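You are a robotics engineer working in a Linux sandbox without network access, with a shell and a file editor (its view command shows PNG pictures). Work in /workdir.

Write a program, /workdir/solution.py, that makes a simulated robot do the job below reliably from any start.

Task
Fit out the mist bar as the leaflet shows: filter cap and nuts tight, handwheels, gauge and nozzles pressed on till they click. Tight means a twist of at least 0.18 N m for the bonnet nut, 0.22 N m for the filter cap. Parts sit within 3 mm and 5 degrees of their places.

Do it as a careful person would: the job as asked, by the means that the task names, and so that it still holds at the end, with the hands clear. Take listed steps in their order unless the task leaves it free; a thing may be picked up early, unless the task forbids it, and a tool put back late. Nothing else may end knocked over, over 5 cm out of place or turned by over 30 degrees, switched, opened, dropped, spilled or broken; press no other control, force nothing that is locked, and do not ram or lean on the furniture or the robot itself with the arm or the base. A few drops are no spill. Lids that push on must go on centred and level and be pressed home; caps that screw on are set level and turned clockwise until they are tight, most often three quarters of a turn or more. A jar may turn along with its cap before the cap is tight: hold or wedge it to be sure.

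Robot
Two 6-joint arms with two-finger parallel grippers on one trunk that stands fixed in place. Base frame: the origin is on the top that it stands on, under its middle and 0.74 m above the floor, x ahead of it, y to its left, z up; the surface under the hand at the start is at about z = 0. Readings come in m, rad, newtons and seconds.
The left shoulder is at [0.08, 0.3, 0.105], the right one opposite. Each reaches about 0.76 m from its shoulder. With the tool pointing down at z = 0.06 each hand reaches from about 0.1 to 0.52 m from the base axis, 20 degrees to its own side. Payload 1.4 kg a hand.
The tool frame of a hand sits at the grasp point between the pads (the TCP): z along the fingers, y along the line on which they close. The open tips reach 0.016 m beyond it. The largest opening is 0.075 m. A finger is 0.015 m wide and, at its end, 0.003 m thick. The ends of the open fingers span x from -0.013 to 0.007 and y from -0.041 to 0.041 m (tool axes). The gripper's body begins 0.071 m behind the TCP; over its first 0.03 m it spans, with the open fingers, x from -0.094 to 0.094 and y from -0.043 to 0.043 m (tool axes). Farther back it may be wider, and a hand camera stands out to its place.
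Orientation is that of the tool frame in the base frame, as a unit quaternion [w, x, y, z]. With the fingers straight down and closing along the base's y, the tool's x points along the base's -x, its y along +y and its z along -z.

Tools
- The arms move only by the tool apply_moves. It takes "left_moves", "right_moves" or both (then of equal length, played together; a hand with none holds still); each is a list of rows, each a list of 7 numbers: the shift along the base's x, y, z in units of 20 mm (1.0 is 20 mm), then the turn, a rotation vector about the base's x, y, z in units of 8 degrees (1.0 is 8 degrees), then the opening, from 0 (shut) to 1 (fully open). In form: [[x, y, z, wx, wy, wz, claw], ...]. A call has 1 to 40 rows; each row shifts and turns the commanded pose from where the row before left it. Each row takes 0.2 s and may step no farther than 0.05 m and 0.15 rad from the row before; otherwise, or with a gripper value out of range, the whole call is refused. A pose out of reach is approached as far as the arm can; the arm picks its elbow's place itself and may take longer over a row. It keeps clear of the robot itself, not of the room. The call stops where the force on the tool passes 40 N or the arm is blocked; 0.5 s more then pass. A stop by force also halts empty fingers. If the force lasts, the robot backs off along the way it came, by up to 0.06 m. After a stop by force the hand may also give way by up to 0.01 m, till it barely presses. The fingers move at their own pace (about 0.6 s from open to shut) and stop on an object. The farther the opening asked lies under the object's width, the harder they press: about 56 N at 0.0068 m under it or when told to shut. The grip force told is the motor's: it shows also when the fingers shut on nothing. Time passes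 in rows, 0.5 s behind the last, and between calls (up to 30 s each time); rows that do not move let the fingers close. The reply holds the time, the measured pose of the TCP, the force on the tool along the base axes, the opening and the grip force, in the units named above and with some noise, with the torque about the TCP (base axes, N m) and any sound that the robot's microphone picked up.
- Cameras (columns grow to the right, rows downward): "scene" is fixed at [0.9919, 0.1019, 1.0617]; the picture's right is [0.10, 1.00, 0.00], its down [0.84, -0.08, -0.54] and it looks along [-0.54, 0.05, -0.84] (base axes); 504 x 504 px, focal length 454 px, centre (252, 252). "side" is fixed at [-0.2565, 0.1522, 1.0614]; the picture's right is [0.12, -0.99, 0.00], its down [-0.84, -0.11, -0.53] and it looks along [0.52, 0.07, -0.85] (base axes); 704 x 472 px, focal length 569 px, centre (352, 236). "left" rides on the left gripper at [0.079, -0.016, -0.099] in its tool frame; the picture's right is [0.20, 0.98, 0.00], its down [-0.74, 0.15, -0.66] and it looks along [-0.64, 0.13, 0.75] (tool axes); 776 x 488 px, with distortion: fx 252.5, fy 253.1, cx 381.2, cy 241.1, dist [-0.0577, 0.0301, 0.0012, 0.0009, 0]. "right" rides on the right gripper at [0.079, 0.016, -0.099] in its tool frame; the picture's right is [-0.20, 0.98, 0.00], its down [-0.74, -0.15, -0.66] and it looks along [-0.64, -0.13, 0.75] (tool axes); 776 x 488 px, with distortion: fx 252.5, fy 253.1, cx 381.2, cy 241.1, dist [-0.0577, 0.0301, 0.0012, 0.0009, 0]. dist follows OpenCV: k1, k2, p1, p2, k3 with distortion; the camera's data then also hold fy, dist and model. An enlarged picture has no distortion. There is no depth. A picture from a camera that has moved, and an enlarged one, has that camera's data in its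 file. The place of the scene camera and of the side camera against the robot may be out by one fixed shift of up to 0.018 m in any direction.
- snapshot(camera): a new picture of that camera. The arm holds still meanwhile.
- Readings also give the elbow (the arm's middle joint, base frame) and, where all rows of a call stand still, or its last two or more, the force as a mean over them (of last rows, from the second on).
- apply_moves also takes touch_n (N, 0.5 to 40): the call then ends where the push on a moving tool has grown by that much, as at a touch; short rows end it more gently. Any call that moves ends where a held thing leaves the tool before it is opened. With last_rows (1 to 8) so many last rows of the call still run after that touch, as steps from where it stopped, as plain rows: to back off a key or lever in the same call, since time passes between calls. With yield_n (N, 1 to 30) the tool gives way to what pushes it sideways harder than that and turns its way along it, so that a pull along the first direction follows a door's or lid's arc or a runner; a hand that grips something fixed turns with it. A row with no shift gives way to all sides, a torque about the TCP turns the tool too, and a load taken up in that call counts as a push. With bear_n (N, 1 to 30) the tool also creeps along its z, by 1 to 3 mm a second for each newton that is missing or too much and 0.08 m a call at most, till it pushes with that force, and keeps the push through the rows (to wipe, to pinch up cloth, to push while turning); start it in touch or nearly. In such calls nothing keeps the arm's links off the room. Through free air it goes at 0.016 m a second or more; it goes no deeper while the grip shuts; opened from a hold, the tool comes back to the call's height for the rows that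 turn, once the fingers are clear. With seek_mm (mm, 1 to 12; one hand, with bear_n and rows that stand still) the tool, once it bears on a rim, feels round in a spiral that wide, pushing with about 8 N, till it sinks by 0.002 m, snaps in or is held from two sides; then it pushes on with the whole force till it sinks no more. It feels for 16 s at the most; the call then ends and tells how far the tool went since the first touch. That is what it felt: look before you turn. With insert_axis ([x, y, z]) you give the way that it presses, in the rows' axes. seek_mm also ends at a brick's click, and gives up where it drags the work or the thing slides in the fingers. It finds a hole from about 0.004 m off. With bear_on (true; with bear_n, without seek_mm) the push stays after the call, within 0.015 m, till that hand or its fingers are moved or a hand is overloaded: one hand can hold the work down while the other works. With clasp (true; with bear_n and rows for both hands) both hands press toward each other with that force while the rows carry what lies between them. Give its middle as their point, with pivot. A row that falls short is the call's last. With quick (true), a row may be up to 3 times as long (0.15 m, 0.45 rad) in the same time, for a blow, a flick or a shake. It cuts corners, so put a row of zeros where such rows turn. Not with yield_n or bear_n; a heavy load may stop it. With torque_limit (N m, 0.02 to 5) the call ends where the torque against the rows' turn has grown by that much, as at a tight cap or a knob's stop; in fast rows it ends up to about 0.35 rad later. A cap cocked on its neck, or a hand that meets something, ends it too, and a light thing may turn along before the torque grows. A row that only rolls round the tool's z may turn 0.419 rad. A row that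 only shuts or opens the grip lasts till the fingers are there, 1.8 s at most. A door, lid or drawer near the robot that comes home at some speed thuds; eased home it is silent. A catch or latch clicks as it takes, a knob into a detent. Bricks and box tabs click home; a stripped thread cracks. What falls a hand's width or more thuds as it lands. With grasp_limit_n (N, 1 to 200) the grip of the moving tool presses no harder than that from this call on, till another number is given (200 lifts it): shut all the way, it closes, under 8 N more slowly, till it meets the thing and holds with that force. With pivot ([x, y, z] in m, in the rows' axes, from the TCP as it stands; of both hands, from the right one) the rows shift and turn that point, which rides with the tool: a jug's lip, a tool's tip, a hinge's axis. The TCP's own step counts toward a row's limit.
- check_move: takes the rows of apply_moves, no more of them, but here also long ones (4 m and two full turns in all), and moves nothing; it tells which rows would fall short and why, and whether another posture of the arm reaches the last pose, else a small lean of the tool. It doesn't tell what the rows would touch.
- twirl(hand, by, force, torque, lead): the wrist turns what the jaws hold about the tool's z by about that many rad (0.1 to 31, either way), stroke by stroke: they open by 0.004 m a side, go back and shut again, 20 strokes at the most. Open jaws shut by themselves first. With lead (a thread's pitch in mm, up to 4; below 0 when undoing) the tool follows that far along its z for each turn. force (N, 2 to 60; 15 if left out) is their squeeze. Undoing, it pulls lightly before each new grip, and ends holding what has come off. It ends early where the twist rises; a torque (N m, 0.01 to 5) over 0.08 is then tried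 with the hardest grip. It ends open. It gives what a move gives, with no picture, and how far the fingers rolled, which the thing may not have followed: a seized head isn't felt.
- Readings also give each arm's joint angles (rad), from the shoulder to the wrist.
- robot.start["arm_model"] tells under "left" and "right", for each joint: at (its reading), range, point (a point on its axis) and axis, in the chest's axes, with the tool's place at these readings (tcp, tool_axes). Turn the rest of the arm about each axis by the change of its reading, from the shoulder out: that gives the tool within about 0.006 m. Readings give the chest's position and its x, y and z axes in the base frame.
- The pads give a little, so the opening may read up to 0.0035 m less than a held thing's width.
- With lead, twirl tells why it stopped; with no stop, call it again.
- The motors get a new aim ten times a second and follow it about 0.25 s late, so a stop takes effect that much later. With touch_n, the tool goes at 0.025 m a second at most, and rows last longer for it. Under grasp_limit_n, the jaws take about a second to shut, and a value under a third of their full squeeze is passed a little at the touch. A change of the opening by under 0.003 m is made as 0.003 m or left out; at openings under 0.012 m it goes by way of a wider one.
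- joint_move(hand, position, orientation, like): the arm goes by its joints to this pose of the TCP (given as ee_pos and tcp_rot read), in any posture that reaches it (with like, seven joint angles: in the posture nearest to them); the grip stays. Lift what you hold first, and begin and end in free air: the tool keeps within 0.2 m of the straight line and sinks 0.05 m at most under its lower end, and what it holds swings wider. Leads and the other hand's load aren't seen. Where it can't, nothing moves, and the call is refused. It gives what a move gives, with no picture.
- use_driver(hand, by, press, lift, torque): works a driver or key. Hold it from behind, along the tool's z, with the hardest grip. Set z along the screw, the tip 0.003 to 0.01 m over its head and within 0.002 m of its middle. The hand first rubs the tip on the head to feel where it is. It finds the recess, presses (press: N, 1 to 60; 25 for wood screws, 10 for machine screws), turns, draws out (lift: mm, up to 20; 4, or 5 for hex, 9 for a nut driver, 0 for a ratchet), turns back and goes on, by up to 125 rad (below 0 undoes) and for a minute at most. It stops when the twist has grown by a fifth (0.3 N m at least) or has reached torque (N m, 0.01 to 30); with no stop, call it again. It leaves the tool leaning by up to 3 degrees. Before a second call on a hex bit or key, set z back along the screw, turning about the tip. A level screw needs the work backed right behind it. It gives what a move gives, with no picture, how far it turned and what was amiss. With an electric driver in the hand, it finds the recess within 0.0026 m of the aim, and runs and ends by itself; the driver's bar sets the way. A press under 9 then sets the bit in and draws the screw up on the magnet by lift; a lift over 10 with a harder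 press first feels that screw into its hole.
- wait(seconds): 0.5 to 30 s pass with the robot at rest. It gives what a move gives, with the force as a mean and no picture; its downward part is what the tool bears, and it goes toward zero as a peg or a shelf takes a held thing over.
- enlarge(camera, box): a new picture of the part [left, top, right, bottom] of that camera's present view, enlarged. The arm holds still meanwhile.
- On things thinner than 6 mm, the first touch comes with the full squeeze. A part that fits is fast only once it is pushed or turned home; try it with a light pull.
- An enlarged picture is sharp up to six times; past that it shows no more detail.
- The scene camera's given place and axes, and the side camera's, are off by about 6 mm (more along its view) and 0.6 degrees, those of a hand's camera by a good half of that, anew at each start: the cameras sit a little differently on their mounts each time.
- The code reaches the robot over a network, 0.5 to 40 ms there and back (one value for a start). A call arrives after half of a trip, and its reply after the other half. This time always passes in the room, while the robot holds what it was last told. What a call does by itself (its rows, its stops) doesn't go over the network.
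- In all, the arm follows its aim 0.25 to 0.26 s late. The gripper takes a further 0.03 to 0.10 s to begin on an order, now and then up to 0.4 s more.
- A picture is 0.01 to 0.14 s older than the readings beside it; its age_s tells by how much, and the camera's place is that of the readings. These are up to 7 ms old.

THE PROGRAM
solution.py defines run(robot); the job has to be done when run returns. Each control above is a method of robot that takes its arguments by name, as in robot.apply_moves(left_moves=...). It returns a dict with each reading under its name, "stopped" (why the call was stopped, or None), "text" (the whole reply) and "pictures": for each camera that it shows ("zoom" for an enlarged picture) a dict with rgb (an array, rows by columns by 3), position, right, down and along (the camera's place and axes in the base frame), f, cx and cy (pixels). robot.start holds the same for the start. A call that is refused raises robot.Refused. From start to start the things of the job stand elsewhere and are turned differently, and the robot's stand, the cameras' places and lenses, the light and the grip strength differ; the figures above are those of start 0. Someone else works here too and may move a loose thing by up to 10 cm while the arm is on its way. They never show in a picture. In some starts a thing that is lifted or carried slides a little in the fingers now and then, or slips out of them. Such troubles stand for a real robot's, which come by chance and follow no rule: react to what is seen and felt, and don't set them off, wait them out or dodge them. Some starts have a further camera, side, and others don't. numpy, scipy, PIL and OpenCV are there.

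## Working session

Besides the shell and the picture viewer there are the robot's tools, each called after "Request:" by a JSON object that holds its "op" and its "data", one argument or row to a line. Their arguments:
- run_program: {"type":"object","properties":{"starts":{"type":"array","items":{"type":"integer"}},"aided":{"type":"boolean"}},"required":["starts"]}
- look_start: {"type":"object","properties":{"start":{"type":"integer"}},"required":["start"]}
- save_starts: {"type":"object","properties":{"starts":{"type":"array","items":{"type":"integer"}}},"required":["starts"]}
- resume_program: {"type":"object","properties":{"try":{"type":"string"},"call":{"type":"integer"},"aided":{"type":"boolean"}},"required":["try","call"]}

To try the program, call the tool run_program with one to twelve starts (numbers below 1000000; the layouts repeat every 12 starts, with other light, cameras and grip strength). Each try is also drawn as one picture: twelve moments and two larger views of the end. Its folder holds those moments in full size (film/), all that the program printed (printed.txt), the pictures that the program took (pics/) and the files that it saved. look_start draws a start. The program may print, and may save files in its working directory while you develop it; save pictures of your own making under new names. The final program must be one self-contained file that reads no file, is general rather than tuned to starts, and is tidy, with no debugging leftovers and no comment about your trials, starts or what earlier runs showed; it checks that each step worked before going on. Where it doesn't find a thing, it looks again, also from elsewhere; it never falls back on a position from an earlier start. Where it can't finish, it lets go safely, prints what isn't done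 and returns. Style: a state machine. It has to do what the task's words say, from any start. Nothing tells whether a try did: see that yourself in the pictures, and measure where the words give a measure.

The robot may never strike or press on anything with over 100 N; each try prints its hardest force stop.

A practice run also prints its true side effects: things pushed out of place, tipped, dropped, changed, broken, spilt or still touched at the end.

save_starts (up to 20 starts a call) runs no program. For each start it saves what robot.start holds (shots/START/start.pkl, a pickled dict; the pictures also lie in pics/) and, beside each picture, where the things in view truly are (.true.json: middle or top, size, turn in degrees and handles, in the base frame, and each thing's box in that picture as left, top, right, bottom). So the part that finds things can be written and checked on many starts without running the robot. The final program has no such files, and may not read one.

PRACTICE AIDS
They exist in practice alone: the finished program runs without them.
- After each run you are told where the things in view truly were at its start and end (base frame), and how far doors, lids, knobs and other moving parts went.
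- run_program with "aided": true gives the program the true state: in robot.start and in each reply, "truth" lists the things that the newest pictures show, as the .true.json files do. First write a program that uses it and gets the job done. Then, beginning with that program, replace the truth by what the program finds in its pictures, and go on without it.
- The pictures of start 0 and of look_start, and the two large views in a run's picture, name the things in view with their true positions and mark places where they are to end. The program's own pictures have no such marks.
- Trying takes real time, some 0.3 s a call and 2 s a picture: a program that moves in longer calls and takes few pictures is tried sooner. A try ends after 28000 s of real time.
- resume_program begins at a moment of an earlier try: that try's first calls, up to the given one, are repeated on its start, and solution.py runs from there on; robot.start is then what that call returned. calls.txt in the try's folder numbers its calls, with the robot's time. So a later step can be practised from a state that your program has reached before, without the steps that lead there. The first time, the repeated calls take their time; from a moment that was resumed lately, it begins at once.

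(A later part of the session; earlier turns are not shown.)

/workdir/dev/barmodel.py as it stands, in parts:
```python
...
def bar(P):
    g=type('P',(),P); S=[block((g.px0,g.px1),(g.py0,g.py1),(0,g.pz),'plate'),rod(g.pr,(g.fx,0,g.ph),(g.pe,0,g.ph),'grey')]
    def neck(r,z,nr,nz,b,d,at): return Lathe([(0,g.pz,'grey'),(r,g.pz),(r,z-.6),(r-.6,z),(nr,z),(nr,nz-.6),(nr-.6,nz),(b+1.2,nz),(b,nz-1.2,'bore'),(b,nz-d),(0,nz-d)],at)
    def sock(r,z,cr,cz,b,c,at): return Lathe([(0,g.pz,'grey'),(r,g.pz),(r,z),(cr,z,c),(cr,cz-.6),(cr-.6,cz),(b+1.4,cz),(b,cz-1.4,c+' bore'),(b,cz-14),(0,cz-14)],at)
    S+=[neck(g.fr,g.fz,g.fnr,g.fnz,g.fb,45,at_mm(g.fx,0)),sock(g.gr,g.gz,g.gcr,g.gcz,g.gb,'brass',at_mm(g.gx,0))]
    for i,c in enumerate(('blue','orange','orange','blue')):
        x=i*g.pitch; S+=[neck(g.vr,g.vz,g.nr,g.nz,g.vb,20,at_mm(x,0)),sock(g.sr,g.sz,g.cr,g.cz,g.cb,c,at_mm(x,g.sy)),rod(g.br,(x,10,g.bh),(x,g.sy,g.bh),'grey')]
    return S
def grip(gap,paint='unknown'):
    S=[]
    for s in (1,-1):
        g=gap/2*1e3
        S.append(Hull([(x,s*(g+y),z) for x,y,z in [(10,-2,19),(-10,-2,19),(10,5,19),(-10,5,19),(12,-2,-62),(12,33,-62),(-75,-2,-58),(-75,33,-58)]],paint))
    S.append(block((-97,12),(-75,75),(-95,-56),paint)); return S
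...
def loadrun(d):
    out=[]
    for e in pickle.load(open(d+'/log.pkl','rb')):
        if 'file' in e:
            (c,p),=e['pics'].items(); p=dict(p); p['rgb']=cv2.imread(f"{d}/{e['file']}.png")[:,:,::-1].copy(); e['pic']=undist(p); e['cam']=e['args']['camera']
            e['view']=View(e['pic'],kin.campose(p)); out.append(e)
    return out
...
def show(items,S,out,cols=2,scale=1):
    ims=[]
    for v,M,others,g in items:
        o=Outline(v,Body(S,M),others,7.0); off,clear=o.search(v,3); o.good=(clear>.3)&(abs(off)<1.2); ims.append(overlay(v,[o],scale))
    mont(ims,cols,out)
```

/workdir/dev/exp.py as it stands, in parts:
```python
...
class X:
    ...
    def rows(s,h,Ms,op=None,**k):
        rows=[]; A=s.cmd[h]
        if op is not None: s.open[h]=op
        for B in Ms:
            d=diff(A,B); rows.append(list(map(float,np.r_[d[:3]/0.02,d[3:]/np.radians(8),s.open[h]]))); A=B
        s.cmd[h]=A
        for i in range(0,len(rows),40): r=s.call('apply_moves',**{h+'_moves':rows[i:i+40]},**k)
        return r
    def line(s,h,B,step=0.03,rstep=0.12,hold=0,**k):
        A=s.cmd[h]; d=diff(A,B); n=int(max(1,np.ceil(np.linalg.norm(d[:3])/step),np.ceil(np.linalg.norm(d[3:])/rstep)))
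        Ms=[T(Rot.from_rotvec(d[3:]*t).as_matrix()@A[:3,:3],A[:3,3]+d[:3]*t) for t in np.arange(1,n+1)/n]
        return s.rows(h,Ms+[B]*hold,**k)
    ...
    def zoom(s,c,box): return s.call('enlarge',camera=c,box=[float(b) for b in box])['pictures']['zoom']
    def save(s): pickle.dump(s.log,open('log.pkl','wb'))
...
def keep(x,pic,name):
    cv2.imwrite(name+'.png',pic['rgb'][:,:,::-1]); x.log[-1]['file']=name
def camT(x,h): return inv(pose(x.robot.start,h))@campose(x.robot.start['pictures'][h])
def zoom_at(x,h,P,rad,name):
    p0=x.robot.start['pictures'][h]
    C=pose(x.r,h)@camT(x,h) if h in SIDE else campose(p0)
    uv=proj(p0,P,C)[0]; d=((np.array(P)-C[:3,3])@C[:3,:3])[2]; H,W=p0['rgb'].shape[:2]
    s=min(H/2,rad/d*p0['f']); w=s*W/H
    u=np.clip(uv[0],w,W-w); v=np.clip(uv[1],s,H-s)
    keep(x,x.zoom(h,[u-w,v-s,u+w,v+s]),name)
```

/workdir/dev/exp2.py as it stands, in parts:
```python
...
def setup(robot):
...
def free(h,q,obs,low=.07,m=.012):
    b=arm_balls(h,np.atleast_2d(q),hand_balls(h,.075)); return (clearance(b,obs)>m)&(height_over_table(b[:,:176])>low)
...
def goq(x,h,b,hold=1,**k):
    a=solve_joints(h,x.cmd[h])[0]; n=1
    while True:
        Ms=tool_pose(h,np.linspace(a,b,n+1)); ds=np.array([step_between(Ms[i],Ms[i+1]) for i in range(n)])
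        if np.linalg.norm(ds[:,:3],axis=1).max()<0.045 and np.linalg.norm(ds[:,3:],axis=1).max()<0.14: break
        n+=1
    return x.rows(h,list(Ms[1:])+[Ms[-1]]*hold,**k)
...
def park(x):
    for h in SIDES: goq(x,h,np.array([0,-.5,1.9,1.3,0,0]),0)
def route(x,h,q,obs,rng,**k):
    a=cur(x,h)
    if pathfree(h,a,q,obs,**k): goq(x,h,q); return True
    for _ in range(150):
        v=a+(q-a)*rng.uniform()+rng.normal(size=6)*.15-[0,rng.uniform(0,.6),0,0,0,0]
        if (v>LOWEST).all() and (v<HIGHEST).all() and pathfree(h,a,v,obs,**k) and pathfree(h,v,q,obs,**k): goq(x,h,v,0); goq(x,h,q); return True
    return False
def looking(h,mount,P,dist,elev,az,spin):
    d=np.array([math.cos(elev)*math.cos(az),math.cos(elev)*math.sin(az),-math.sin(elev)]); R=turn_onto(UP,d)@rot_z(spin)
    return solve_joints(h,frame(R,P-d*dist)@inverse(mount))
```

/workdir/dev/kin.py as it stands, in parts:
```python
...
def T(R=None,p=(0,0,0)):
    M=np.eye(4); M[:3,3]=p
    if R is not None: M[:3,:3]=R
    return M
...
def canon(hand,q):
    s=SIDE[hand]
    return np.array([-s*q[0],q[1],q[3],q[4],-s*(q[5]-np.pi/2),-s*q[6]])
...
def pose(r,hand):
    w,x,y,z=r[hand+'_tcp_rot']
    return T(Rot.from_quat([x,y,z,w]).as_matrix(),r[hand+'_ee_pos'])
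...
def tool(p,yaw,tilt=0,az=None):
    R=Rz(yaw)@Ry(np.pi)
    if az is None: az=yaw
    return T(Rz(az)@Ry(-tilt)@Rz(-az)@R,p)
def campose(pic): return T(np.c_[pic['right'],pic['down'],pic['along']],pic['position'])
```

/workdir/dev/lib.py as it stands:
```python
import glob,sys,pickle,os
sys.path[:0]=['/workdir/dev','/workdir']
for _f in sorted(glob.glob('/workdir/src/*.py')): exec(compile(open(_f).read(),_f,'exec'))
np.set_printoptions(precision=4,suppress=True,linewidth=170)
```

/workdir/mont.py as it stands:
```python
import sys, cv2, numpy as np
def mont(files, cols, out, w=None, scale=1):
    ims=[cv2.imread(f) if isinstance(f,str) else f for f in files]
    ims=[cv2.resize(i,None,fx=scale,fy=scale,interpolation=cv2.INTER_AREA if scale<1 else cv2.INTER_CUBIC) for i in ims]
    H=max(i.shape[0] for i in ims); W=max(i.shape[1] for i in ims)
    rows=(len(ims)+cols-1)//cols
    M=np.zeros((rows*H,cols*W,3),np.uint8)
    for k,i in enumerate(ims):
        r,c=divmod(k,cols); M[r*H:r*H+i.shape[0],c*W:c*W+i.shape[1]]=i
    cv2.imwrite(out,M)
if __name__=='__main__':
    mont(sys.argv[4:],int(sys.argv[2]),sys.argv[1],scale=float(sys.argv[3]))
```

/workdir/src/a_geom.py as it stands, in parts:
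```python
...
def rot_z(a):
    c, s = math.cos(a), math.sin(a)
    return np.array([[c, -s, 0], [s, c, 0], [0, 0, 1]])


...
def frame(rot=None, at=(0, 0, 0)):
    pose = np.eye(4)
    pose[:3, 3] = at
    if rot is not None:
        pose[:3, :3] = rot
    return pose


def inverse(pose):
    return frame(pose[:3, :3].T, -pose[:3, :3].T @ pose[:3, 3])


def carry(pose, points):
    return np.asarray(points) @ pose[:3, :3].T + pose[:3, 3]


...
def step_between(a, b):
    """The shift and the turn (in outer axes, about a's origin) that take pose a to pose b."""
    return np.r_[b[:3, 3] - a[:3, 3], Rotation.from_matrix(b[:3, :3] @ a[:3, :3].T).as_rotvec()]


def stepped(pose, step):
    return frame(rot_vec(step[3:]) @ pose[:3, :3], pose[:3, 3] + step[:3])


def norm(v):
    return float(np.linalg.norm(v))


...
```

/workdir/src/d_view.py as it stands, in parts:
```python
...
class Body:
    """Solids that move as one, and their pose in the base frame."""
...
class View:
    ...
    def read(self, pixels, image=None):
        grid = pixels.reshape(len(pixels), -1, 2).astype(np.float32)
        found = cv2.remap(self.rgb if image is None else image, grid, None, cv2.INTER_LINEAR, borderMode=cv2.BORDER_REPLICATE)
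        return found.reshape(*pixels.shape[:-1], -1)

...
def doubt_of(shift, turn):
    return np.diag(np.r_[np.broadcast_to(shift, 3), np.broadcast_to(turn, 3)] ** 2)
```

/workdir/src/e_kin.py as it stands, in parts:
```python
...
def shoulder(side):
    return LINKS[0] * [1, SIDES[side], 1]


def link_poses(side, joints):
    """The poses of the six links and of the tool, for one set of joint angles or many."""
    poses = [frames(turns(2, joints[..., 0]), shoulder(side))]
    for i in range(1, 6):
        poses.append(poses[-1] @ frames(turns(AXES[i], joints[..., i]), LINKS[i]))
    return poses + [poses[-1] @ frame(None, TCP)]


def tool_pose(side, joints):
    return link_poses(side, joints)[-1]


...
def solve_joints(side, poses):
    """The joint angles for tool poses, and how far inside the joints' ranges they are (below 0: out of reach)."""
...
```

```bash
cd /workdir/dev && cat > t8.py <<'E'
from barmodel import *
from scipy.optimize import least_squares
P,_=pickle.load(open('bar2.pkl','rb')); P['fnr']=20.6; S=bar(P); out={}
def camera(h,x,a,mount): return tool_pose(h,a+x[3:9])@stepped(mount,x[9:15])
for s in (0,3,8):
    h='left' if s==0 else 'right'; E=[e for e in loadrun(f'/workdir/runs/008_start{s}')]; B=pickle.load(open('bars.pkl','rb'))[s][0][2]
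    x=np.r_[B[:2,3],math.atan2(B[1,0],B[0,0]),np.zeros(12)]; V=[e for e in E if e['file'][0]=='b']
    for e in E:
        Mr=kin.pose(e['r'],e['cam']); e['mount']=inverse(Mr)@e['view'].pose; e['q']=solve_joints(e['cam'],Mr)[0]
    mount=V[0]['mount']; print('mount spread',np.std([step_between(mount,e['mount']) for e in V],0)*1e3)
    for reach,sub,thr in ((.02,V[::3],.55),(.006,V,.6)):
        D=[]; B=frame(rot_z(x[2]),(x[0],x[1],0))
        for e in sub:
            v=e['view']; v.pose=camera(h,x,e['q'],mount); G=[Body(grip(.075),tool_pose(h,e['q']+x[3:9]))]
            f=Fit(v,Body(S,B),G,doubt_of(.02,.06),reach); e['match']=f.match; e['CB']=inverse(v.pose)@f.pose; e['G']=inverse(v.pose)@G[0].pose
            if f.match>thr: D.append(e)
        def res(x):
            B=frame(rot_z(x[2]),(x[0],x[1],0))
            return np.array([step_between(camera(h,x,e['q'],mount)@frame(None,(0,0,.13)),B@inverse(e['CB'])@frame(None,(0,0,.13)))*[1e3,1e3,1e3,57.3,57.3,57.3] for e in D])
        x=least_squares(lambda x:np.r_[(res(x)*[1,1,1,4,4,4]).ravel(),x[3:9]/0.05,x[9:12]/0.004,x[12:15]/0.006],x,loss='soft_l1').x
        print(s,len(D),len(sub),np.median([e['match'] for e in sub]).round(2),x[:3],np.degrees(x[3:9]),x[9:12]*1e3,np.degrees(x[12:]),'rms',res(x).std(0).round(2))
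    out[s]=(h,x,mount,[{k:e.get(k) for k in('file','q','CB','G','match','cmd','n')} for e in D])
pickle.dump(out,open('id8.pkl','wb'))
E
time python t8.py; python - <<'E'
import pickle
e=[e for e in pickle.load(open('/workdir/runs/008_start0/log.pkl','rb')) if 'file' in e][8]; print(e['r'],e['pics'])
E
```

```text
mount spread [0.4074 0.7193 0.2462 2.0789 1.3206 1.3122]
0 15 15 0.87 [ 0.4666  0.1896 -2.3535] [ 0.1015 -0.3438  1.2042 -1.015  -0.8667  4.4046] [-6.5504 -1.3837  0.8325] [-0.1499 -0.2887  0.0626] rms [0.79 0.85 0.67 0.15 0.13 0.23]
0 44 44 0.87 [ 0.467   0.1893 -2.3535] [ 0.0948 -0.2119  1.0717 -0.9907 -0.8631  4.4254] [-6.5639 -1.4196  0.7833] [-0.173  -0.3519  0.0632] rms [0.79 0.97 0.61 0.18 0.13 0.24]
mount spread [0.2823 0.3878 0.2203 1.3979 1.0737 1.3897]
3 15 15 0.82 [ 0.3401 -0.2933 -1.585 ] [-0.1534  0.118   0.8235  1.6592  1.1311 -1.4176] [-3.4621  1.6576  4.0552] [-0.1492  0.0173 -0.0484] rms [0.59 0.81 0.62 0.17 0.22 0.18]
3 44 44 0.81 [ 0.3399 -0.2951 -1.5911] [-0.4995  0.1081  0.8813  1.6293  1.1135 -1.4619] [-3.5434  1.7758  3.6162] [-0.0946 -0.0594 -0.0505] rms [0.59 1.   0.62 0.22 0.18 0.21]
mount spread [0.2501 0.4283 0.1834 1.3178 1.3892 1.558 ]
8 15 15 0.88 [ 0.3502 -0.2881 -1.5675] [ 0.19    0.2302  0.4931 -0.5849  0.6613  4.2338] [ 0.817  -1.9559 -0.0149] [ 0.259  -0.1058  0.065 ] rms [0.61 0.81 0.36 0.17 0.24 0.2 ]
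8 44 44 0.88 [ 0.3496 -0.2849 -1.5566] [ 0.774   0.0887  0.6007 -0.6161  0.6643  4.258 ] [ 0.495  -2.0153  0.0508] [ 0.3383 -0.0376  0.0651] rms [0.61 0.76 0.33 0.19 0.24 0.22]
{'stopped': None, 'text': "time_s: 26.2\nleft_ee_pos: [0.4001, 0.0888, 0.1691]\nleft_tcp_rot: [-0.295, -0.591, 0.7, -0.272]\nleft_contact_force: [4.6, 0.3, 0.8]\nleft_torque: [-0.1, 0.08, -0.04]\nleft_finger_gap: 0.0748\nleft_grasp_force: 0.1\nleft_joint angles: [0.166, 0.358, 0.0, 1.567, 1.175, 0.747, 1.587]\nleft_elbow: [0.1709, 0.281, 0.352]\nright_ee_pos: [0.2488, -0.3008, 0.2053]\nright_tcp_rot: [0.226, 0.006, 0.974, 0.003]\nright_contact_force: [1.2, -1.0, 2.0]\nright_torque: [0.02, -0.05, -0.05]\nright_finger_gap: 0.075\nright_grasp_force: 0.1\nright_joint angles: [-0.012, -0.503, 0.0, 1.888, 1.299, 1.562, 0.002]\nright_elbow: [-0.047, -0.2988, 0.336]\nleft joints allow a turn about the tool's z of: [3.84, -0.349]\nchest position: [-0.0001, 0.0002, 0.105]\nchest axes: [[1.0, 0.0, 0.0], [0.0, 1.0, 0.0], [0.0, 0.0, 1.0]]", 'time_s': 26.2, 'left_ee_pos': [0.4001, 0.0888, 0.1691], 'left_tcp_rot': [-0.295, -0.591, 0.7, -0.272], 'left_contact_force': [4.6, 0.3, 0.8], 'left_torque': [-0.1, 0.08, -0.04], 'left_finger_gap': 0.0748, 'left_grasp_force': 0.1, 'left_joint angles': [0.166, 0.358, 0.0, 1.567, 1.175, 0.747, 1.587], 'left_elbow': [0.1709, 0.281, 0.352], 'right_ee_pos': [0.2488, -0.3008, 0.2053], 'right_tcp_rot': [0.226, 0.006, 0.974, 0.003], 'right_contact_force': [1.2, -1.0, 2.0], 'right_torque': [0.02, -0.05, -0.05], 'right_finger_gap': 0.075, 'right_grasp_force': 0.1, 'right_joint angles': [-0.012, -0.503, 0.0, 1.888, 1.299, 1.562, 0.002], 'right_elbow': [-0.047, -0.2988, 0.336], "left joints allow a turn about the tool's z of": [3.84, -0.349], 'chest position': [-0.0001, 0.0002, 0.105],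 'chest axes': [[1.0, 0.0, 0.0], [0.0, 1.0, 0.0], [0.0, 0.0, 1.0]]} {'zoom': {'position': array([0.4147, 0.1063, 0.2948]), 'right': array([-0.9926,  0.0153,  0.1204]), 'down': array([ 0.003 ,  0.9948, -0.1013]), 'along': array([-0.1213, -0.1002, -0.9875]), 'f': 558.0, 'cx': 395.5, 'cy': 236.3, 'age_s': 0.037}}
real	0m17.811s
user	0m17.204s
sys	0m1.052s
```

```bash
cd /workdir/dev && cat > t9.py <<'E'
from barmodel import *
from scipy.optimize import least_squares
O=pickle.load(open('id8.pkl','rb'))
MASS=((1,1.5,(0,0,.13)),(2,1.0,(-.055,0,.12)),(3,.47,(0,0,.05)),(4,.4,(0,0,.03)),(5,.75,(0,0,.08)))
def grav(h,q):
    Ps=link_poses(h,q); t=np.zeros(6)
    for k,m,c in MASS:
        p=carry(Ps[k],c)
        for j in range(k+1): t[j]+=Ps[j][:3,AXES[j]]@np.cross(p-Ps[j][:3,3],[0,0,-9.81*m])
    return t
for s,(h,x0,mount,D) in O.items():
    L={e['file']:e for e in pickle.load(open(f'/workdir/runs/008_start{s}/log.pkl','rb')) if 'file' in e}
    mounts=[inverse(kin.pose(L[e['file']]['r'],h))@kin.campose(L[e['file']]['pics']['zoom']) for e in D]
    mount=stepped(mount,np.mean([step_between(mount,m) for m in mounts],0))
    for e in D:
        e['qc']=solve_joints(h,kin.campose(L[e['file']]['pics']['zoom'])@inverse(mount))[0]; e['lag']=solve_joints(h,e['cmd'][h])[0]-e['qc']; e['g']=grav(h,e['qc'])
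    Q=np.array([e['qc'] for e in D]); lag=np.array([e['lag'] for e in D]); G=np.array([e['g'] for e in D]); dq=Q-np.array([e['q'] for e in D])
    print(s,'pic-reading toward cmd',(dq*np.sign(lag)).mean(0)*1e3,'sd',dq.std(0)*1e3,'\n |lag|',np.median(abs(lag),0)*1e3,'g',G.mean(0),G.std(0))
    C=np.array([inverse(e['CB'])@frame(None,(0,0,.13)) for e in D]); feats=dict(lag=np.tanh(lag/.004),g=G,sg=np.tanh(G/.1),sin=np.sin(Q),cos=np.cos(Q),q=Q)
    def res(x,names):
        B=frame(rot_z(x[2]),(x[0],x[1],0)); a=Q+x[3:9]
        for i,n in enumerate(names): a=a+feats[n]*x[15+6*i:][:6]
        A=tool_pose(h,a)@stepped(mount,x[9:15])@frame(None,(0,0,.13)); T=B@C
        return np.c_[(T[:,:3,3]-A[:,:3,3])*1e3,Rotation.from_matrix(T[:,:3,:3]@A[:,:3,:3].transpose(0,2,1)).as_rotvec()*57.3]
    for names in ([],['lag'],['lag','g'],['lag','g','sg'],['lag','g','q'],['lag','g','sin','cos']):
        x=least_squares(lambda x:np.r_[(res(x,names)*[1,1,1,4,4,4]).ravel()*2,x[3:9]/0.05,x[9:12]/0.004,x[12:15]/0.006,x[15:]/.02],np.r_[x0,np.zeros(6*len(names))],loss='soft_l1').x
        print('  ',names,'rms',res(x,names).std(0).round(2), *[(x[15+6*i:][:6]*1e3).round(1) for i in range(len(names))])
E
python t9.py
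```

```text
0 pic-reading toward cmd [-0.1874  0.1386 -1.2516 -0.5106  0.2993 -0.0581] sd [1.1971 0.9678 1.5345 2.089  1.0458 1.6913] 
 |lag| [ 5.589  14.5775 15.7902 16.2902 12.9102 13.9168] g [ 0.      6.6356  5.7227  0.4622 -0.0613  0.    ] [0.     1.5334 0.3695 0.3815 0.2965 0.    ]
   [] rms [0.87 0.95 0.59 0.2  0.13 0.23]
   ['lag'] rms [0.64 0.44 0.45 0.2  0.11 0.12] [-3.2 -1.1 -0.4 -1.2 -1.2 -1.8]
   ['lag', 'g'] rms [0.54 0.44 0.42 0.17 0.15 0.11] [-3.1 -1.1 -0.6 -1.3 -1.2 -1.9] [ 0.  -0.4  1.5  2.9  4.8  0. ]
   ['lag', 'g', 'sg'] rms [0.45 0.44 0.41 0.17 0.13 0.1 ] [-3.1 -1.2 -0.6 -0.8 -1.2 -1.8] [-0.  -0.2  1.7 -3.   8.1  0. ] [ 0.  -0.6  1.1  5.8 -1.9  0. ]
   ['lag', 'g', 'q'] rms [0.38 0.45 0.35 0.17 0.15 0.11] [-3.1 -1.1 -0.5 -1.4 -1.2 -1.9] [ 0.  -0.4 -1.  11.5  9.5 -0. ] [ 0.6  6.   9.6 14.3  3.3  0.3]
   ['lag', 'g', 'sin', 'cos'] rms [0.34 0.42 0.34 0.15 0.16 0.09] [-3.2 -1.1 -0.5 -1.1 -1.1 -1.7] [-0.   0.4 -1.2 12.2 11.7  0. ] [-5.9 -1.  18.  34.5  4.9  0.3] [ 18.  -15.7 -14.1   8.5   1.3  -2.1]
3 pic-reading toward cmd [ 0.0594  0.1782 -0.2669  0.9092  0.7526  0.7383] sd [0.8784 1.1243 1.5195 1.9227 1.1953 1.6878] 
 |lag| [ 7.1003 12.2057 11.2977 11.9215 18.3575 10.1698] g [0.     4.4008 5.5198 0.3036 0.105  0.    ] [0.     1.9855 0.4569 0.4066 0.3641 0.    ]
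   [] rms [0.6  1.03 0.67 0.22 0.18 0.21]
   ['lag'] rms [0.53 0.58 0.56 0.22 0.16 0.13] [-3.6 -1.2  0.1 -0.9 -0.9 -1.5]
   ['lag', 'g'] rms [0.44 0.58 0.58 0.23 0.13 0.13] [-3.6 -1.1 -0.1 -1.  -1.1 -1.3] [ 0.   1.1  1.   3.  -3.8  0. ]
   ['lag', 'g', 'sg'] rms [0.39 0.59 0.6  0.23 0.12 0.13] [-3.6 -1.1 -0.1 -1.2 -1.1 -1.2] [-0.   1.2  0.9  1.6 -7.1  0. ] [ 0.  -0.6  1.6  1.8  2.2  0. ]
   ['lag', 'g', 'q'] rms [0.3  0.55 0.51 0.23 0.11 0.14] [-3.5 -1.3 -0.1 -0.8 -1.1 -1.2] [ 0.  -0.7 -2.4 12.9 13.  -0. ] [ 0.3 11.7  8.9 25.  12.5 -0.5]
   ['lag', 'g', 'sin', 'cos'] rms [0.28 0.57 0.52 0.19 0.1  0.11] [-3.7 -1.1  0.1 -0.7 -1.4 -1.1] [-0.  -3.7 -5.  14.9  1.6  0. ] [  0.1  32.4 -33.7  31.7  -2.7  -0.7] [ 2.7 12.1  8.3 -6.5 21.6 -1.1]
8 pic-reading toward cmd [-0.063  -0.0279  0.4537  0.0881  0.4221  0.4709] sd [1.1418 1.2947 1.3905 2.0988 1.18   2.6813] 
 |lag| [ 4.752  11.7557 13.8572 14.804  18.7586 12.5283] g [0.     5.1641 5.1946 0.0358 0.3549 0.    ] [0.     1.5656 0.3016 0.2692 0.3721 0.    ]
   [] rms [0.61 0.81 0.38 0.2  0.24 0.22]
   ['lag'] rms [0.62 0.46 0.27 0.18 0.25 0.12] [-3.6 -0.6 -0.4 -0.7 -0.9 -1.6]
   ['lag', 'g'] rms [0.51 0.54 0.32 0.19 0.18 0.12] [-3.6 -0.7 -0.4 -1.2 -1.  -1.8] [-0.   1.1  1.9  3.5 -4.2  0. ]
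   ['lag', 'g', 'sg'] rms [0.45 0.54 0.42 0.17 0.16 0.12] [-3.6 -0.6 -0.3 -1.1 -1.  -1.6] [  0.    1.    1.3  -2.2 -23.6  -0. ] [ 0.  -0.8  1.1  2.3 10.   0. ]
   ['lag', 'g', 'q'] rms [0.4  0.49 0.28 0.23 0.13 0.12] [-3.6 -0.8 -0.2 -1.2 -1.  -1.8] [-0.   0.5  1.7 12.4  8.1  0. ] [-2.5  1.6  1.8 20.2  9.5  2.5]
   ['lag', 'g', 'sin', 'cos'] rms [0.37 0.47 0.28 0.21 0.1  0.12] [-3.6 -0.8 -0.2 -1.3 -1.1 -2. ] [  0.    0.3   1.   14.9 -55.2  -0. ] [ -2.4   3.9  -6.4  38.  -34.2   1.2] [-0.7  9.9  0.  -4.6  6.2 -3.9]
```

```bash
cd /workdir/dev && python - <<'E'
from barmodel import *
L=pickle.load(open('/workdir/runs/008_start0/log.pkl','rb')); R=[e['r'] for e in L[25:] if e['name']=='apply_moves']
for k in ('right_joint angles','right_ee_pos','right_tcp_rot','right_contact_force','right_torque','right_finger_gap'): A=np.array([r[k] for r in R]); print(k,A.std(0)*1e3,(A[-10:].mean(0)-A[:10].mean(0))*1e3)
d=np.array([step_between(tool_pose('left',kin.canon('left',r['left_joint angles'])),kin.pose(r,'left')) for r in R]); print('fk-vs-pose',d.mean(0)*1e3,d.std(0)*1e3)
E=[e for e in L[25:] if 'file' in e]; ms=[inverse(tool_pose('left',kin.canon('left',e['r']['left_joint angles'])))@kin.campose(e['pics']['zoom']) for e in E]
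print(np.std([step_between(ms[0],m) for m in ms],0)*1e3)
print(np.array([step_between(ms[0],m) for m in ms[:12]])*1e3)
print(open('/workdir/runs/008_start0/calls.txt').read()[1500:2300])
E
```

```text
right_joint angles [1.9685 0.4781 0.     3.7269 0.1877 0.6402 0.9997] [ 5.6 -1.   0.  11.2  0.3  1.8 -2. ]
right_ee_pos [0.5172 0.2363 1.0153] [-1.49  0.68 -3.16]
right_tcp_rot [1.4485 0.9301 0.3935 0.4411] [-4.5 -3.2  1.3 -0.3]
right_contact_force [567.0102 769.9981 764.6886] [ -620.   770. -1850.]
right_torque [20.1101 19.182  21.4634] [ 1.  2. 20.]
right_finger_gap 0.0 0.0
fk-vs-pose [ 0.1095 -0.0283 -0.0102 -0.0065 -0.1059 -0.0197] [0.2371 0.2312 0.2933 1.0897 1.2881 1.2283]
[0.387  0.6889 0.2998 1.8561 1.4022 1.347 ]
[[ 0.      0.      0.      0.      0.      0.    ]
 [ 0.4138  0.3627 -0.554  -0.2059  1.2084 -0.1644]
 [ 1.2075 -0.8724 -0.0442  2.1448 -1.1167 -1.1811]
 [ 0.6985 -1.3437  0.4841  3.1565  1.6028 -1.3885]
 [ 0.7216 -1.5096 -0.1127  1.0741 -0.331  -1.188 ]
 [ 0.7891 -1.4807  0.2211  1.9152  0.2016  0.3524]
 [-0.0486  0.0871  0.0584 -2.1139  0.0485 -2.1403]
 [ 0.2881 -0.5418 -0.5956 -0.1554  0.2313 -1.2804]
 [-0.0397 -0.29   -0.3398 -1.7145 -0.5146 -1.6619]
 [ 0.3203 -0.1075 -0.6066 -1.487  -0.662  -0.2355]
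 [-0.2217 -1.6967  0.1136  2.2111 -1.1845  0.138 ]
 [ 0.05   -1.596  -0.1726  1.6014 -2.443  -0.5891]]
large
75 68.6 s apply_moves
76 68.7 s enlarge
77 69.4 s apply_moves
78 70.3 s apply_moves
79 70.3 s enlarge
80 71.0 s apply_moves
81 72.2 s apply_moves
82 72.2 s enlarge
83 73.0 s apply_moves
84 73.9 s apply_moves
85 73.9 s enlarge
86 78.9 s apply_moves
87 78.9 s enlarge
88 79.7 s apply_moves
89 80.7 s apply_moves
90 80.7 s enlarge
91 81.4 s apply_moves
92 82.3 s apply_moves
93 82.3 s enlarge
94 83.1 s apply_moves
95 84.0 s apply_moves
96 84.0 s enlarge
97 87.3 s apply_moves
98 87.3 s enlarge
99 88.1 s apply_moves
100 89.0 s apply_moves
101 89.0 s enlarge
102 89.8 s apply_moves
103 90.7 s apply_moves
104 90.7 s enlarge
105 91.4 s apply_moves
106 92.3 s apply_moves
107 92.3 s enlarge
108 94.9 s apply_moves
109 94.9 s enlarge
110 95.7 s apply_moves
111 96.6 s apply_moves
112 96.6 s enlarge
1
```

```bash
cd /workdir
rm -f v/m.png; ls runs/008_start*/p_* | xargs -n1 basename | sort | uniq -c | tr '\n' ' '; python - <<'E'
import cv2,glob
from mont import mont
f=[g for n in ('cartridge','screen','nut','handwheel','nozzle','ring') for g in sorted(glob.glob(f'runs/008_start*/p_{n}_0.png'))[:2]]
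mont([cv2.imread(g)[:,145:632][::-1,::-1] for g in f],4,'v/m.png')
E
```

```text
      3 p_cartridge_0.png       3 p_cartridge_1.png       3 p_cartridge_2.png       1 p_screen_0.png       1 p_screen_1.png       1 p_screen_2.png 
```

View /workdir/v/m.png

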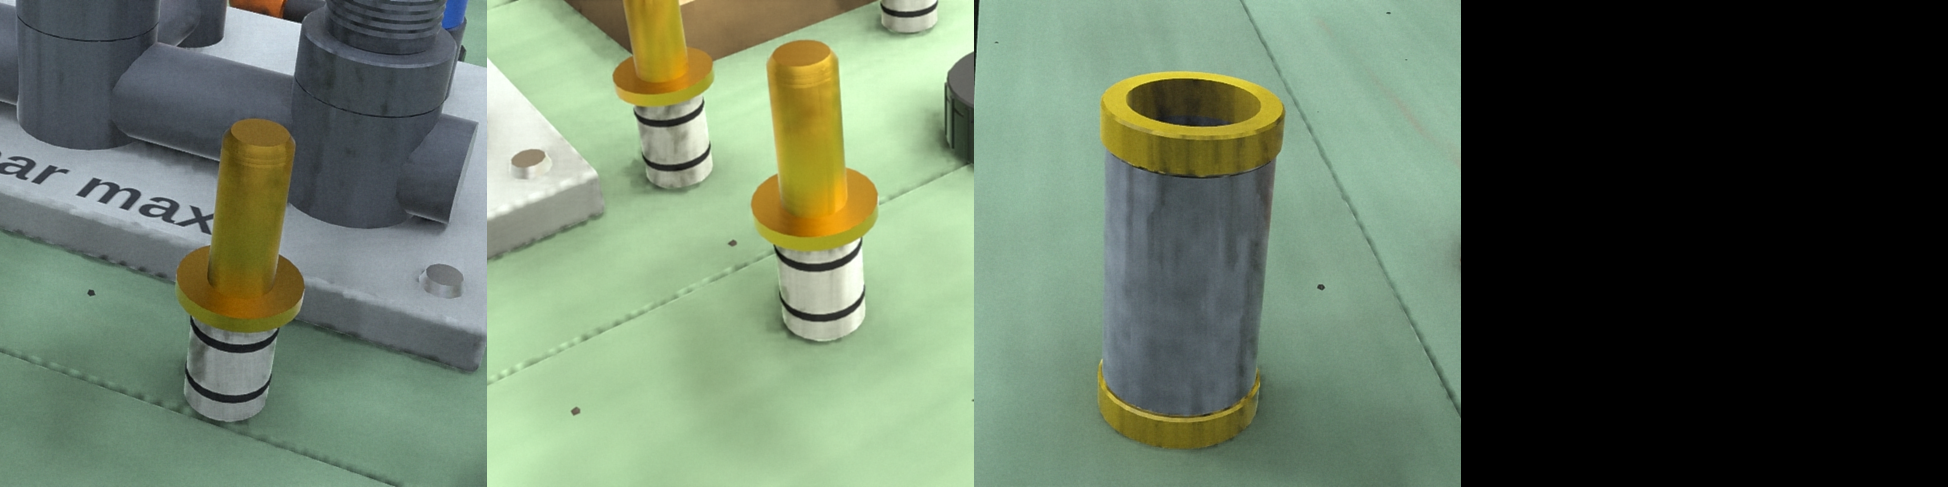

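```bash
cd /workdir && cat > solution.py <<'E'
import sys; sys.path.insert(0,'/workdir/dev')
from exp2 import *
def run(robot):
    x=X(robot); s,B,h,truth,obs=setup(robot); rng=np.random.default_rng(s); mount=camT(x,h); t0=time.time()
    try:
        park(x)
        for hh in SIDES:
            g=SIDES[hh]
            for i,(j1,j6) in enumerate(((-.9,1.6),(-.3,1.6),(.3,1.6),(.3,-1.6),(-.3,-1.6))):
                goq(x,hh,np.array([j1*g,-.25,1.25,1.47,0,j6*g]),3); keep(x,x.zoom(hh,[0,0,776,488]),f'sv_{hh}_{i}')
            goq(x,hh,np.array([0,-.5,1.9,1.3,0,0]),0)
        for i in range(8):
            P=carry(B,[rng.uniform(-.135,.21),.02,.04])
            while True:
                q,m=looking(h,mount,P,rng.uniform(.16,.3),rng.uniform(.5,1.5),rng.uniform(-np.pi,np.pi),rng.uniform(-np.pi,np.pi))
                if m>.08 and tool_pose(h,q)[2,2]<-.45 and free(h,q,obs,m=.025)[0] and route(x,h,q,obs,rng): break
            x.rows(h,[x.cmd[h]]*3); zoom_at(x,h,P,.11,'b%02d'%i)
        done={'cartridge'}
        if s==0: truth+=[dict(name='cap',centre=[.676,.382,.016]),dict(name='gauge',centre=[.742,.448,.025])]
        for t in sorted(truth,key=lambda t:norm(np.array(t['centre'])-shoulder(h))):
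            name=t['name'].split()[-1]; P=np.array(t['centre'])
            if name in done or norm((P-shoulder(h))[:2])<.2: continue
            got=0
            for _ in range(6000):
                q,m=looking(h,mount,P,rng.uniform(.17,.3),(.42,.75,1.1)[got]+rng.uniform(-.1,.15),rng.uniform(-np.pi,np.pi),rng.uniform(-np.pi,np.pi))
                if m<.05 or not free(h,q,obs,low=.055,m=.02)[0] or not route(x,h,q,obs,rng,low=.05): continue
                x.rows(h,[x.cmd[h]]*3); zoom_at(x,h,P,.045,f'p_{name}_{got}'); x.log[-1]['thing']=t; got+=1
                if got==3: break
            if got: done.add(name)
        if s==0:
            up=np.array([0.3,-.1,1.7,1.3,0,0]); route(x,h,up,obs,rng,low=.05)
            for k,(tilt,az) in enumerate(((0,0),(.6,.3),(.6,1.6))):
                T=kin.tool((.27,.41,.06),.3,tilt,az); goq(x,h,solve_joints(h,T)[0],3,op=0)
                for z in np.arange(.02,-.081,-.0125):
                    T[2,3]=z; x.line(h,T.copy(),hold=3); x.log[-1]['press']=k; x.show(h,f'{k} z={z:.3f}')
                    if x.r['stopped'] or norm(x.r[h+'_contact_force'])>25: break
                T[2,3]=.06; x.line(h,T.copy(),hold=1)
    finally: x.save()
E
```

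```text
(no output)
```

Request:
{"op": "run_program", "data": {
  "starts": [0,3]
}}

```text
start 0: the program crashed; ended at 153 s after 102 calls; force stops 0; side effects: none; picture: runs/009_start0/film.png
truly, at the start (base frame, m): valve cartridge middle [0.51, 0.036, 0.029], turned -9.0 degrees; valve cartridge middle [0.272, 0.087, 0.029], turned 44.0 degrees; valve cartridge middle [0.351, -0.147, 0.029], turned -65.0 degrees; valve cartridge middle [0.368, -0.069, 0.029], turned 32.0 degrees; filter screen middle [0.367, 0.513, 0.031], turned -134.0 degrees; sealing ring middle [0.75, 0.312, 0.031], turned -146.0 degrees; bonnet nut middle [0.292, 0.164, 0.008], turned -31.0 degrees; red handwheel middle [0.285, 0.283, 0.008], turned 165.0 degrees; blue mist nozzle middle [0.189, 0.042, 0.009], turned 128.0 degrees; bonnet nut middle [0.221, 0.127, 0.008], turned 142.0 degrees; red handwheel middle [0.522, 0.398, 0.008], turned 20.0 degrees; orange mist nozzle middle [0.415, -0.02, 0.009], turned -139.0 degrees; bonnet nut middle [0.155, -0.032, 0.008], turned -79.0 degrees; red handwheel middle [0.428, 0.277, 0.008], turned 141.0 degrees; orange mist nozzle middle [0.22, -0.012, 0.009], turned -20.0 degrees; bonnet nut middle [0.136, 0.209, 0.008], turned 161.0 degrees
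truly, at the end (base frame, m): valve cartridge middle [0.51, 0.036, 0.029], turned -9.0 degrees; valve cartridge middle [0.272, 0.087, 0.029], turned 44.0 degrees; valve cartridge middle [0.351, -0.147, 0.029], turned -65.0 degrees; valve cartridge middle [0.368, -0.069, 0.029], turned 32.0 degrees; filter screen middle [0.367, 0.513, 0.031], turned -134.0 degrees; sealing ring middle [0.75, 0.312, 0.031], turned -146.0 degrees; bonnet nut middle [0.292, 0.164, 0.008], turned -31.0 degrees; red handwheel middle [0.285, 0.283, 0.008], turned 165.0 degrees; blue mist nozzle middle [0.189, 0.042, 0.009], turned 128.0 degrees; bonnet nut middle [0.221, 0.127, 0.008], turned 142.0 degrees; red handwheel middle [0.522, 0.398, 0.008], turned 20.0 degrees; orange mist nozzle middle [0.415, -0.02, 0.009], turned -139.0 degrees; bonnet nut middle [0.155, -0.032, 0.008], turned -79.0 degrees; red handwheel middle [0.428, 0.277, 0.008], turned 141.0 degrees; orange mist nozzle middle [0.22, -0.012, 0.009], turned -20.0 degrees; bonnet nut middle [0.136, 0.209, 0.008], turned 161.0 degrees
Traceback (most recent call last):
  File "solution.py", line 27, in run
    x.rows(h,[x.cmd[h]]*3); zoom_at(x,h,P,.045,f'p_{name}_{got}'); x.log[-1]['thing']=t; got+=1
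                            ~~~~~~~^^^^^^^^^^^^^^^^^^^^^^^^^^^^^^
  File "/workdir/dev/exp.py", line 50, in zoom_at
    keep(x,x.zoom(h,[u-w,v-s,u+w,v+s]),name)
           ~~~~~~^^^^^^^^^^^^^^^^^^^^^
  File "/workdir/dev/exp.py", line 37, in zoom
    def zoom(s,c,box): return s.call('enlarge',camera=c,box=[float(b) for b in box])['pictures']['zoom']
                              ~~~~~~^^^^^^^^^^^^^^^^^^^^^^^^^^^^^^^^^^^^^^^^^^^^^^^^
  File "/workdir/dev/exp.py", line 8, in call
    r=getattr(s.robot,name)(**k); s.n+=1
Refused: 5521.94432644899 is not a number from 0 to 488

start 3: the program ran to its end; ended at 151 s after 96 calls; force stops 0; side effects: none; picture: runs/009_start3/film.png
truly, at the start (base frame, m): valve cartridge middle [0.494, -0.529, 0.029], turned 173.0 degrees; valve cartridge middle [0.34, -0.651, 0.029], turned 0.0 degrees; valve cartridge middle [0.314, -0.561, 0.029], turned -149.0 degrees; valve cartridge middle [0.25, -0.559, 0.029], turned -121.0 degrees; filter screen middle [0.571, -0.01, 0.031], turned 50.0 degrees; sealing ring middle [0.433, -0.03, 0.031], turned -88.0 degrees; bonnet nut middle [0.348, -0.049, 0.008], turned -43.0 degrees; red handwheel middle [0.11, -0.456, 0.008], turned 112.0 degrees; blue mist nozzle middle [0.278, -0.413, 0.014], turned -180.0 degrees; bonnet nut middle [0.122, -0.169, 0.008], turned -6.0 degrees; red handwheel middle [0.148, -0.039, 0.008], turned -177.0 degrees; orange mist nozzle middle [0.467, -0.401, 0.009], turned 25.0 degrees; bonnet nut middle [0.274, -0.634, 0.008], turned 93.0 degrees; red handwheel middle [0.242, -0.271, 0.008], turned 74.0 degrees; orange mist nozzle middle [0.133, -0.583, 0.009], turned -20.0 degrees; bonnet nut middle [0.566, -0.681, 0.008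], turned -5.0 degrees
truly, at the end (base frame, m): valve cartridge middle [0.494, -0.529, 0.029], turned 173.0 degrees; valve cartridge middle [0.34, -0.651, 0.029], turned 0.0 degrees; valve cartridge middle [0.314, -0.561, 0.029], turned -149.0 degrees; valve cartridge middle [0.25, -0.559, 0.029], turned -121.0 degrees; filter screen middle [0.571, -0.01, 0.031], turned 50.0 degrees; sealing ring middle [0.433, -0.03, 0.031], turned -88.0 degrees; bonnet nut middle [0.348, -0.049, 0.008], turned -43.0 degrees; red handwheel middle [0.11, -0.456, 0.008], turned 112.0 degrees; blue mist nozzle middle [0.278, -0.413, 0.014], turned -180.0 degrees; bonnet nut middle [0.122, -0.169, 0.008], turned -6.0 degrees; red handwheel middle [0.148, -0.039, 0.008], turned -177.0 degrees; orange mist nozzle middle [0.467, -0.401, 0.009], turned 25.0 degrees; bonnet nut middle [0.274, -0.634, 0.008], turned 93.0 degrees; red handwheel middle [0.242, -0.271, 0.008], turned 74.0 degrees; orange mist nozzle middle [0.133, -0.583, 0.009], turned -20.0 degrees; bonnet nut middle [0.566, -0.681, 0.008], turned -5.0 degrees
```

```bash
cd /workdir/dev && python - <<'E'
from barmodel import *
for s,h in ((0,'left'),(3,'right')):
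    L=pickle.load(open(f'/workdir/runs/009_start{s}/log.pkl','rb')); print([e['file'] for e in L if 'file' in e])
    for e in L:
        if e['name']=='apply_moves':
            d=step_between(e['cmd'][h],kin.pose(e['r'],h))
            if norm(d[:3])>.025 or e['r']['stopped'] or any('reach' in k or 'short' in k for k in e['r']): print(s,e['n'],d,solve_joints(h,e['cmd'][h])[0],kin.canon(h,e['r'][h+'_joint angles']),e['r']['stopped'],[l for l in e['r']['text'].split('\n') if ':' not in l or 'reach' in l])
E
cd ..; rm -f v/m.png; python mont.py v/m.png 3 .85 runs/009_start3/sv_right_[0-4].png runs/009_start3/sv_left_[0-3].png
```

```text
['sv_left_0', 'sv_left_1', 'sv_left_2', 'sv_left_3', 'sv_left_4', 'sv_right_0', 'sv_right_1', 'sv_right_2', 'sv_right_3', 'sv_right_4', 'b00', 'b01', 'b02', 'b03', 'b04', 'b05', 'b06', 'b07', 'p_handwheel_0', 'p_handwheel_1', 'p_handwheel_2', 'p_nut_0', 'p_nut_1', 'p_nut_2', 'p_nozzle_0', 'p_nozzle_1', 'p_nozzle_2', 'p_screen_0', 'p_screen_1', 'p_screen_2', 'p_cap_0', 'p_cap_1', 'p_cap_2']
0 58 [-0.0048  0.0225 -0.0088  0.63    0.4578 -1.5202] [ 0.7904 -1.1629  2.565   1.1673  0.3837 -0.6699] [ 0.105  -0.595   2.33    1.218   0.0038  0.417 ] None ["left hand out of reach, approached as far as the arm can: row 6 (row 6: the arm would meet the robot's body; short by 0.002 m and 0.07 rad)"]
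0 59 [-0.054   0.0039 -0.04    1.6603 -0.5922 -2.2386] [ 1.1424 -0.8961  2.7863  1.0865  1.0546 -1.7639] [ 0.351  -0.532   2.327   1.197   0.2738  0.41  ] None ["left hand out of reach, approached as far as the arm can: row 3 (row 3: the arm would meet the robot's body; short by 0.003 m and 0.07 rad)"]
0 60 [-0.0536  0.0026 -0.0395  1.6611 -0.6022 -2.2308] [ 1.1424 -0.8961  2.7863  1.0865  1.0546 -1.7639] [ 0.351  -0.532   2.327   1.197   0.2828  0.41  ] None []
0 62 [ 0.086   0.1907 -0.035  -0.0663  0.2055  0.1893] [-1.404  -0.5472  2.2043  1.1921 -0.3462 -1.033 ] [ 0.335  -0.532   2.327   1.196   0.2828  0.41  ] None ["left hand out of reach, approached as far as the arm can: row 1 (row 1: the arm would meet the robot's body; short by 0.013 m and 0.105 rad)"]
0 63 [ 0.1189  0.1333  0.0141 -0.3262  0.2459  0.4945] [-1.6945 -0.5515  2.3922  1.2896 -0.4117 -1.0304] [ 0.335  -0.532   2.327   1.196   0.2828  0.41  ] None ["left hand out of reach, approached as far as the arm can: row 1 (row 1: the arm would meet the robot's body; short by 0.029 m and 0.14 rad)"]
0 64 [ 0.119   0.1333  0.0141 -0.3262  0.2459  0.4945] [-1.6945 -0.5515  2.3922  1.2896 -0.4117 -1.0304] [ 0.335  -0.532   2.327   1.196   0.2828  0.41  ] None []
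0 66 [0.1203 0.1323 0.0142 0.0813 0.1871 0.607 ] [-0.6848 -0.4167  2.1908  1.2926 -0.0239  1.1052] [ 0.049   0.183   1.628   1.452  -0.0432  1.229 ] None []
0 67 [0.12   0.1323 0.0145 0.0834 0.191  0.598 ] [-0.6848 -0.4167  2.1908  1.2926 -0.0239  1.1052] [ 0.049   0.183   1.628   1.454  -0.0452  1.237 ] None []
0 69 [ 0.1229  0.1329  0.0117 -0.0205  0.0293  0.6187] [-1.168  -0.1619  2.1343  1.2967 -0.3666  0.7588] [-0.3     0.052   1.871   1.257  -0.3522  1.025 ] None []
0 70 [ 0.1237  0.1334  0.0123 -0.0183  0.0203  0.6247] [-1.168  -0.1619  2.1343  1.2967 -0.3666  0.7588] [-0.3     0.052   1.871   1.255  -0.3592  1.021 ] None []
0 72 [ 0.1299  0.136   0.0124 -0.0568  0.4078  0.4306] [-1.1228 -0.7113  2.4672  0.9884  0.0955 -0.1736] [ 0.192  -0.051   2.063   1.347   0.4328  0.691 ] None []
0 73 [ 0.129   0.135   0.013  -0.0647  0.4122  0.4324] [-1.1228 -0.7113  2.4672  0.9884  0.0955 -0.1736] [ 0.194  -0.051   2.063   1.353   0.4378  0.691 ] None []
0 75 [ 0.11    0.1472  0.0043 -0.0438  0.1779  0.4803] [-0.9019 -0.1096  2.0051  1.2608  0.3029 -0.0653] [0.012  0.117  1.836  1.501  0.3488 0.405 ] None ['left hand out of reach, approached as far as the arm can: row 3 (row 3: joint 4 at its end (1 is at the shoulder); short by 0.004 m and 0.035 rad)']
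0 76 [ 0.1063  0.1478  0.0066 -0.0247  0.1999  0.4999] [-0.9019 -0.1096  2.0051  1.2608  0.3029 -0.0653] [0.012  0.117  1.834  1.518  0.3388 0.38  ] None []
0 78 [ 0.1095  0.1512  0.0056 -0.0012  0.1328  0.5097] [-0.8308 -0.0348  2.0402  1.0805  0.4529 -1.0233] [-0.009   0.047   1.984   1.335   0.4818 -0.67  ] None []
0 79 [ 0.11    0.1504  0.0058 -0.0005  0.1349  0.5184] [-0.8308 -0.0348  2.0402  1.0805  0.4529 -1.0233] [-0.01    0.047   1.984   1.333   0.4838 -0.682 ] None []
0 81 [ 0.1381 -0.2025  0.0301 -0.2704  0.645   0.4961] [1.004  0.3825 1.5607 1.3913 0.5106 1.0878] [ 0.363   0.593   1.267   1.518   0.5518 -0.216 ] None ['left hand out of reach, approached as far as the arm can: row 6 (row 6: joint 4 at its end (1 is at the shoulder); short by 0.032 m and 0.035 rad)']
0 82 [ 0.1376 -0.2027  0.0302 -0.2708  0.6437  0.4895] [1.004  0.3825 1.5607 1.3913 0.5106 1.0878] [ 0.363   0.593   1.267   1.52    0.5528 -0.209 ] None []
0 84 [ 0.1272 -0.1952  0.0193 -0.6733  0.0318  0.2477] [ 0.7707 -0.1856  2.2212  0.6277  0.3758 -0.8638] [ 0.126  -0.009   2.189   0.335   0.4488 -2.026 ] None ['left hand out of reach, approached as far as the arm can: row 11 (row 11: joint 6 at its end (1 is at the shoulder); short by 0.005 m and 0.052 rad)']
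0 85 [ 0.1297 -0.1938  0.0203 -0.6773  0.0251  0.2612] [ 0.7707 -0.1856  2.2212  0.6277  0.3758 -0.8638] [ 0.126  -0.009   2.189   0.325   0.4418 -2.042 ] None []
0 87 [ 0.1474 -0.2335 -0.0301 -0.0824  0.2184 -0.0033] [ 1.1215  0.0871  1.9866  0.9799  0.9198 -0.8756] [ 0.129  -0.01    2.196   0.314   0.4438 -2.044 ] None ['left hand out of reach, approached as far as the arm can: row 1 (row 1: joint 6 at its end (1 is at the shoulder); short by 0.004 m and 0.087 rad)']
0 88 [ 0.1477 -0.2335 -0.0298 -0.0815  0.2184 -0.0048] [ 1.1215  0.0871  1.9866  0.9799  0.9198 -0.8756] [ 0.129  -0.01    2.196   0.311   0.4438 -2.046 ] None []
0 90 [ 0.1284 -0.2046 -0.049  -0.25   -0.0277  0.4803] [0.0517 0.0748 1.3418 1.0992 0.1783 0.8711] [-0.4     0.892   0.319   1.244  -0.2182 -0.01  ] None ["left hand out of reach, approached as far as the arm can: row 20 (row 20: the arm can't take that pose from this posture; short by 0.016 m and 0.122 rad)"]
0 91 [ 0.0199 -0.3081  0.1133 -0.3074 -0.3012  0.3661] [0.1944 0.7219 1.0364 0.987  0.0362 0.9566] [-0.398   0.909   0.3     1.258  -0.2212 -0.002 ] None ["left hand out of reach, approached as far as the arm can: row 1 (row 1: the arm can't take that pose from this posture; short by 0.031 m and 0.052 rad)"]
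0 92 [ 0.0199 -0.308   0.1133 -0.3074 -0.3012  0.3661] [0.1944 0.7219 1.0364 0.987  0.0362 0.9566] [-0.398   0.911   0.3     1.26   -0.2212 -0.002 ] None []
0 94 [-0.0146 -0.3172  0.0926 -0.7983 -0.3293  0.7641] [ 0.1207  0.7064  1.0921  0.8583 -0.1859  1.5205] [-0.398   0.916   0.288   1.264  -0.2252  0.026 ] None ["left hand out of reach, approached as far as the arm can: row 1 (row 1: the arm can't take that pose from this posture; short by 0.007 m and 0.105 rad)"]
0 95 [-0.0145 -0.317   0.0927 -0.7964 -0.3305  0.7618] [ 0.1207  0.7064  1.0921  0.8583 -0.1859  1.5205] [-0.398   0.916   0.288   1.264  -0.2252  0.031 ] None []
0 97 [-0.0571 -0.282   0.0344  0.5819 -0.0915  0.0784] [ 0.2378  0.7139  1.0321  0.8034  0.4202 -1.6692] [-0.553   0.684   0.869   1.026  -0.5622 -2.033 ] None ['left hand out of reach, approached as far as the arm can: row 15 (row 15: joint 6 at its end (1 is at the shoulder); short by 0.008 m and 0.14 rad)']
0 98 [-0.0576 -0.2816  0.0333  0.5773 -0.0854  0.0864] [ 0.2378  0.7139  1.0321  0.8034  0.4202 -1.6692] [-0.553   0.686   0.867   1.033  -0.5622 -2.046 ] None []
0 100 [-0.0574 -0.2872  0.0373 -0.2226  0.1357 -0.5174] [0.1918 1.0355 0.5256 0.9866 0.2337 1.8651] [-0.211   1.012   0.356   1.306   0.4838  1.852 ] None []
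0 101 [-0.0609 -0.2862  0.0367 -0.2144  0.1477 -0.5261] [0.1918 1.0355 0.5256 0.9866 0.2337 1.8651] [-0.211   1.021   0.333   1.339   0.4798  1.868 ] None []
['sv_left_0', 'sv_left_1', 'sv_left_2', 'sv_left_3', 'sv_left_4', 'sv_right_0', 'sv_right_1', 'sv_right_2', 'sv_right_3', 'sv_right_4', 'b00', 'b01', 'b02', 'b03', 'b04', 'b05', 'b06', 'b07', 'p_nozzle_0', 'p_nozzle_1', 'p_nozzle_2', 'p_handwheel_0', 'p_handwheel_1', 'p_handwheel_2', 'p_nut_0', 'p_nut_1', 'p_nut_2', 'p_ring_0', 'p_ring_1', 'p_ring_2', 'p_screen_0', 'p_screen_1', 'p_screen_2']
```

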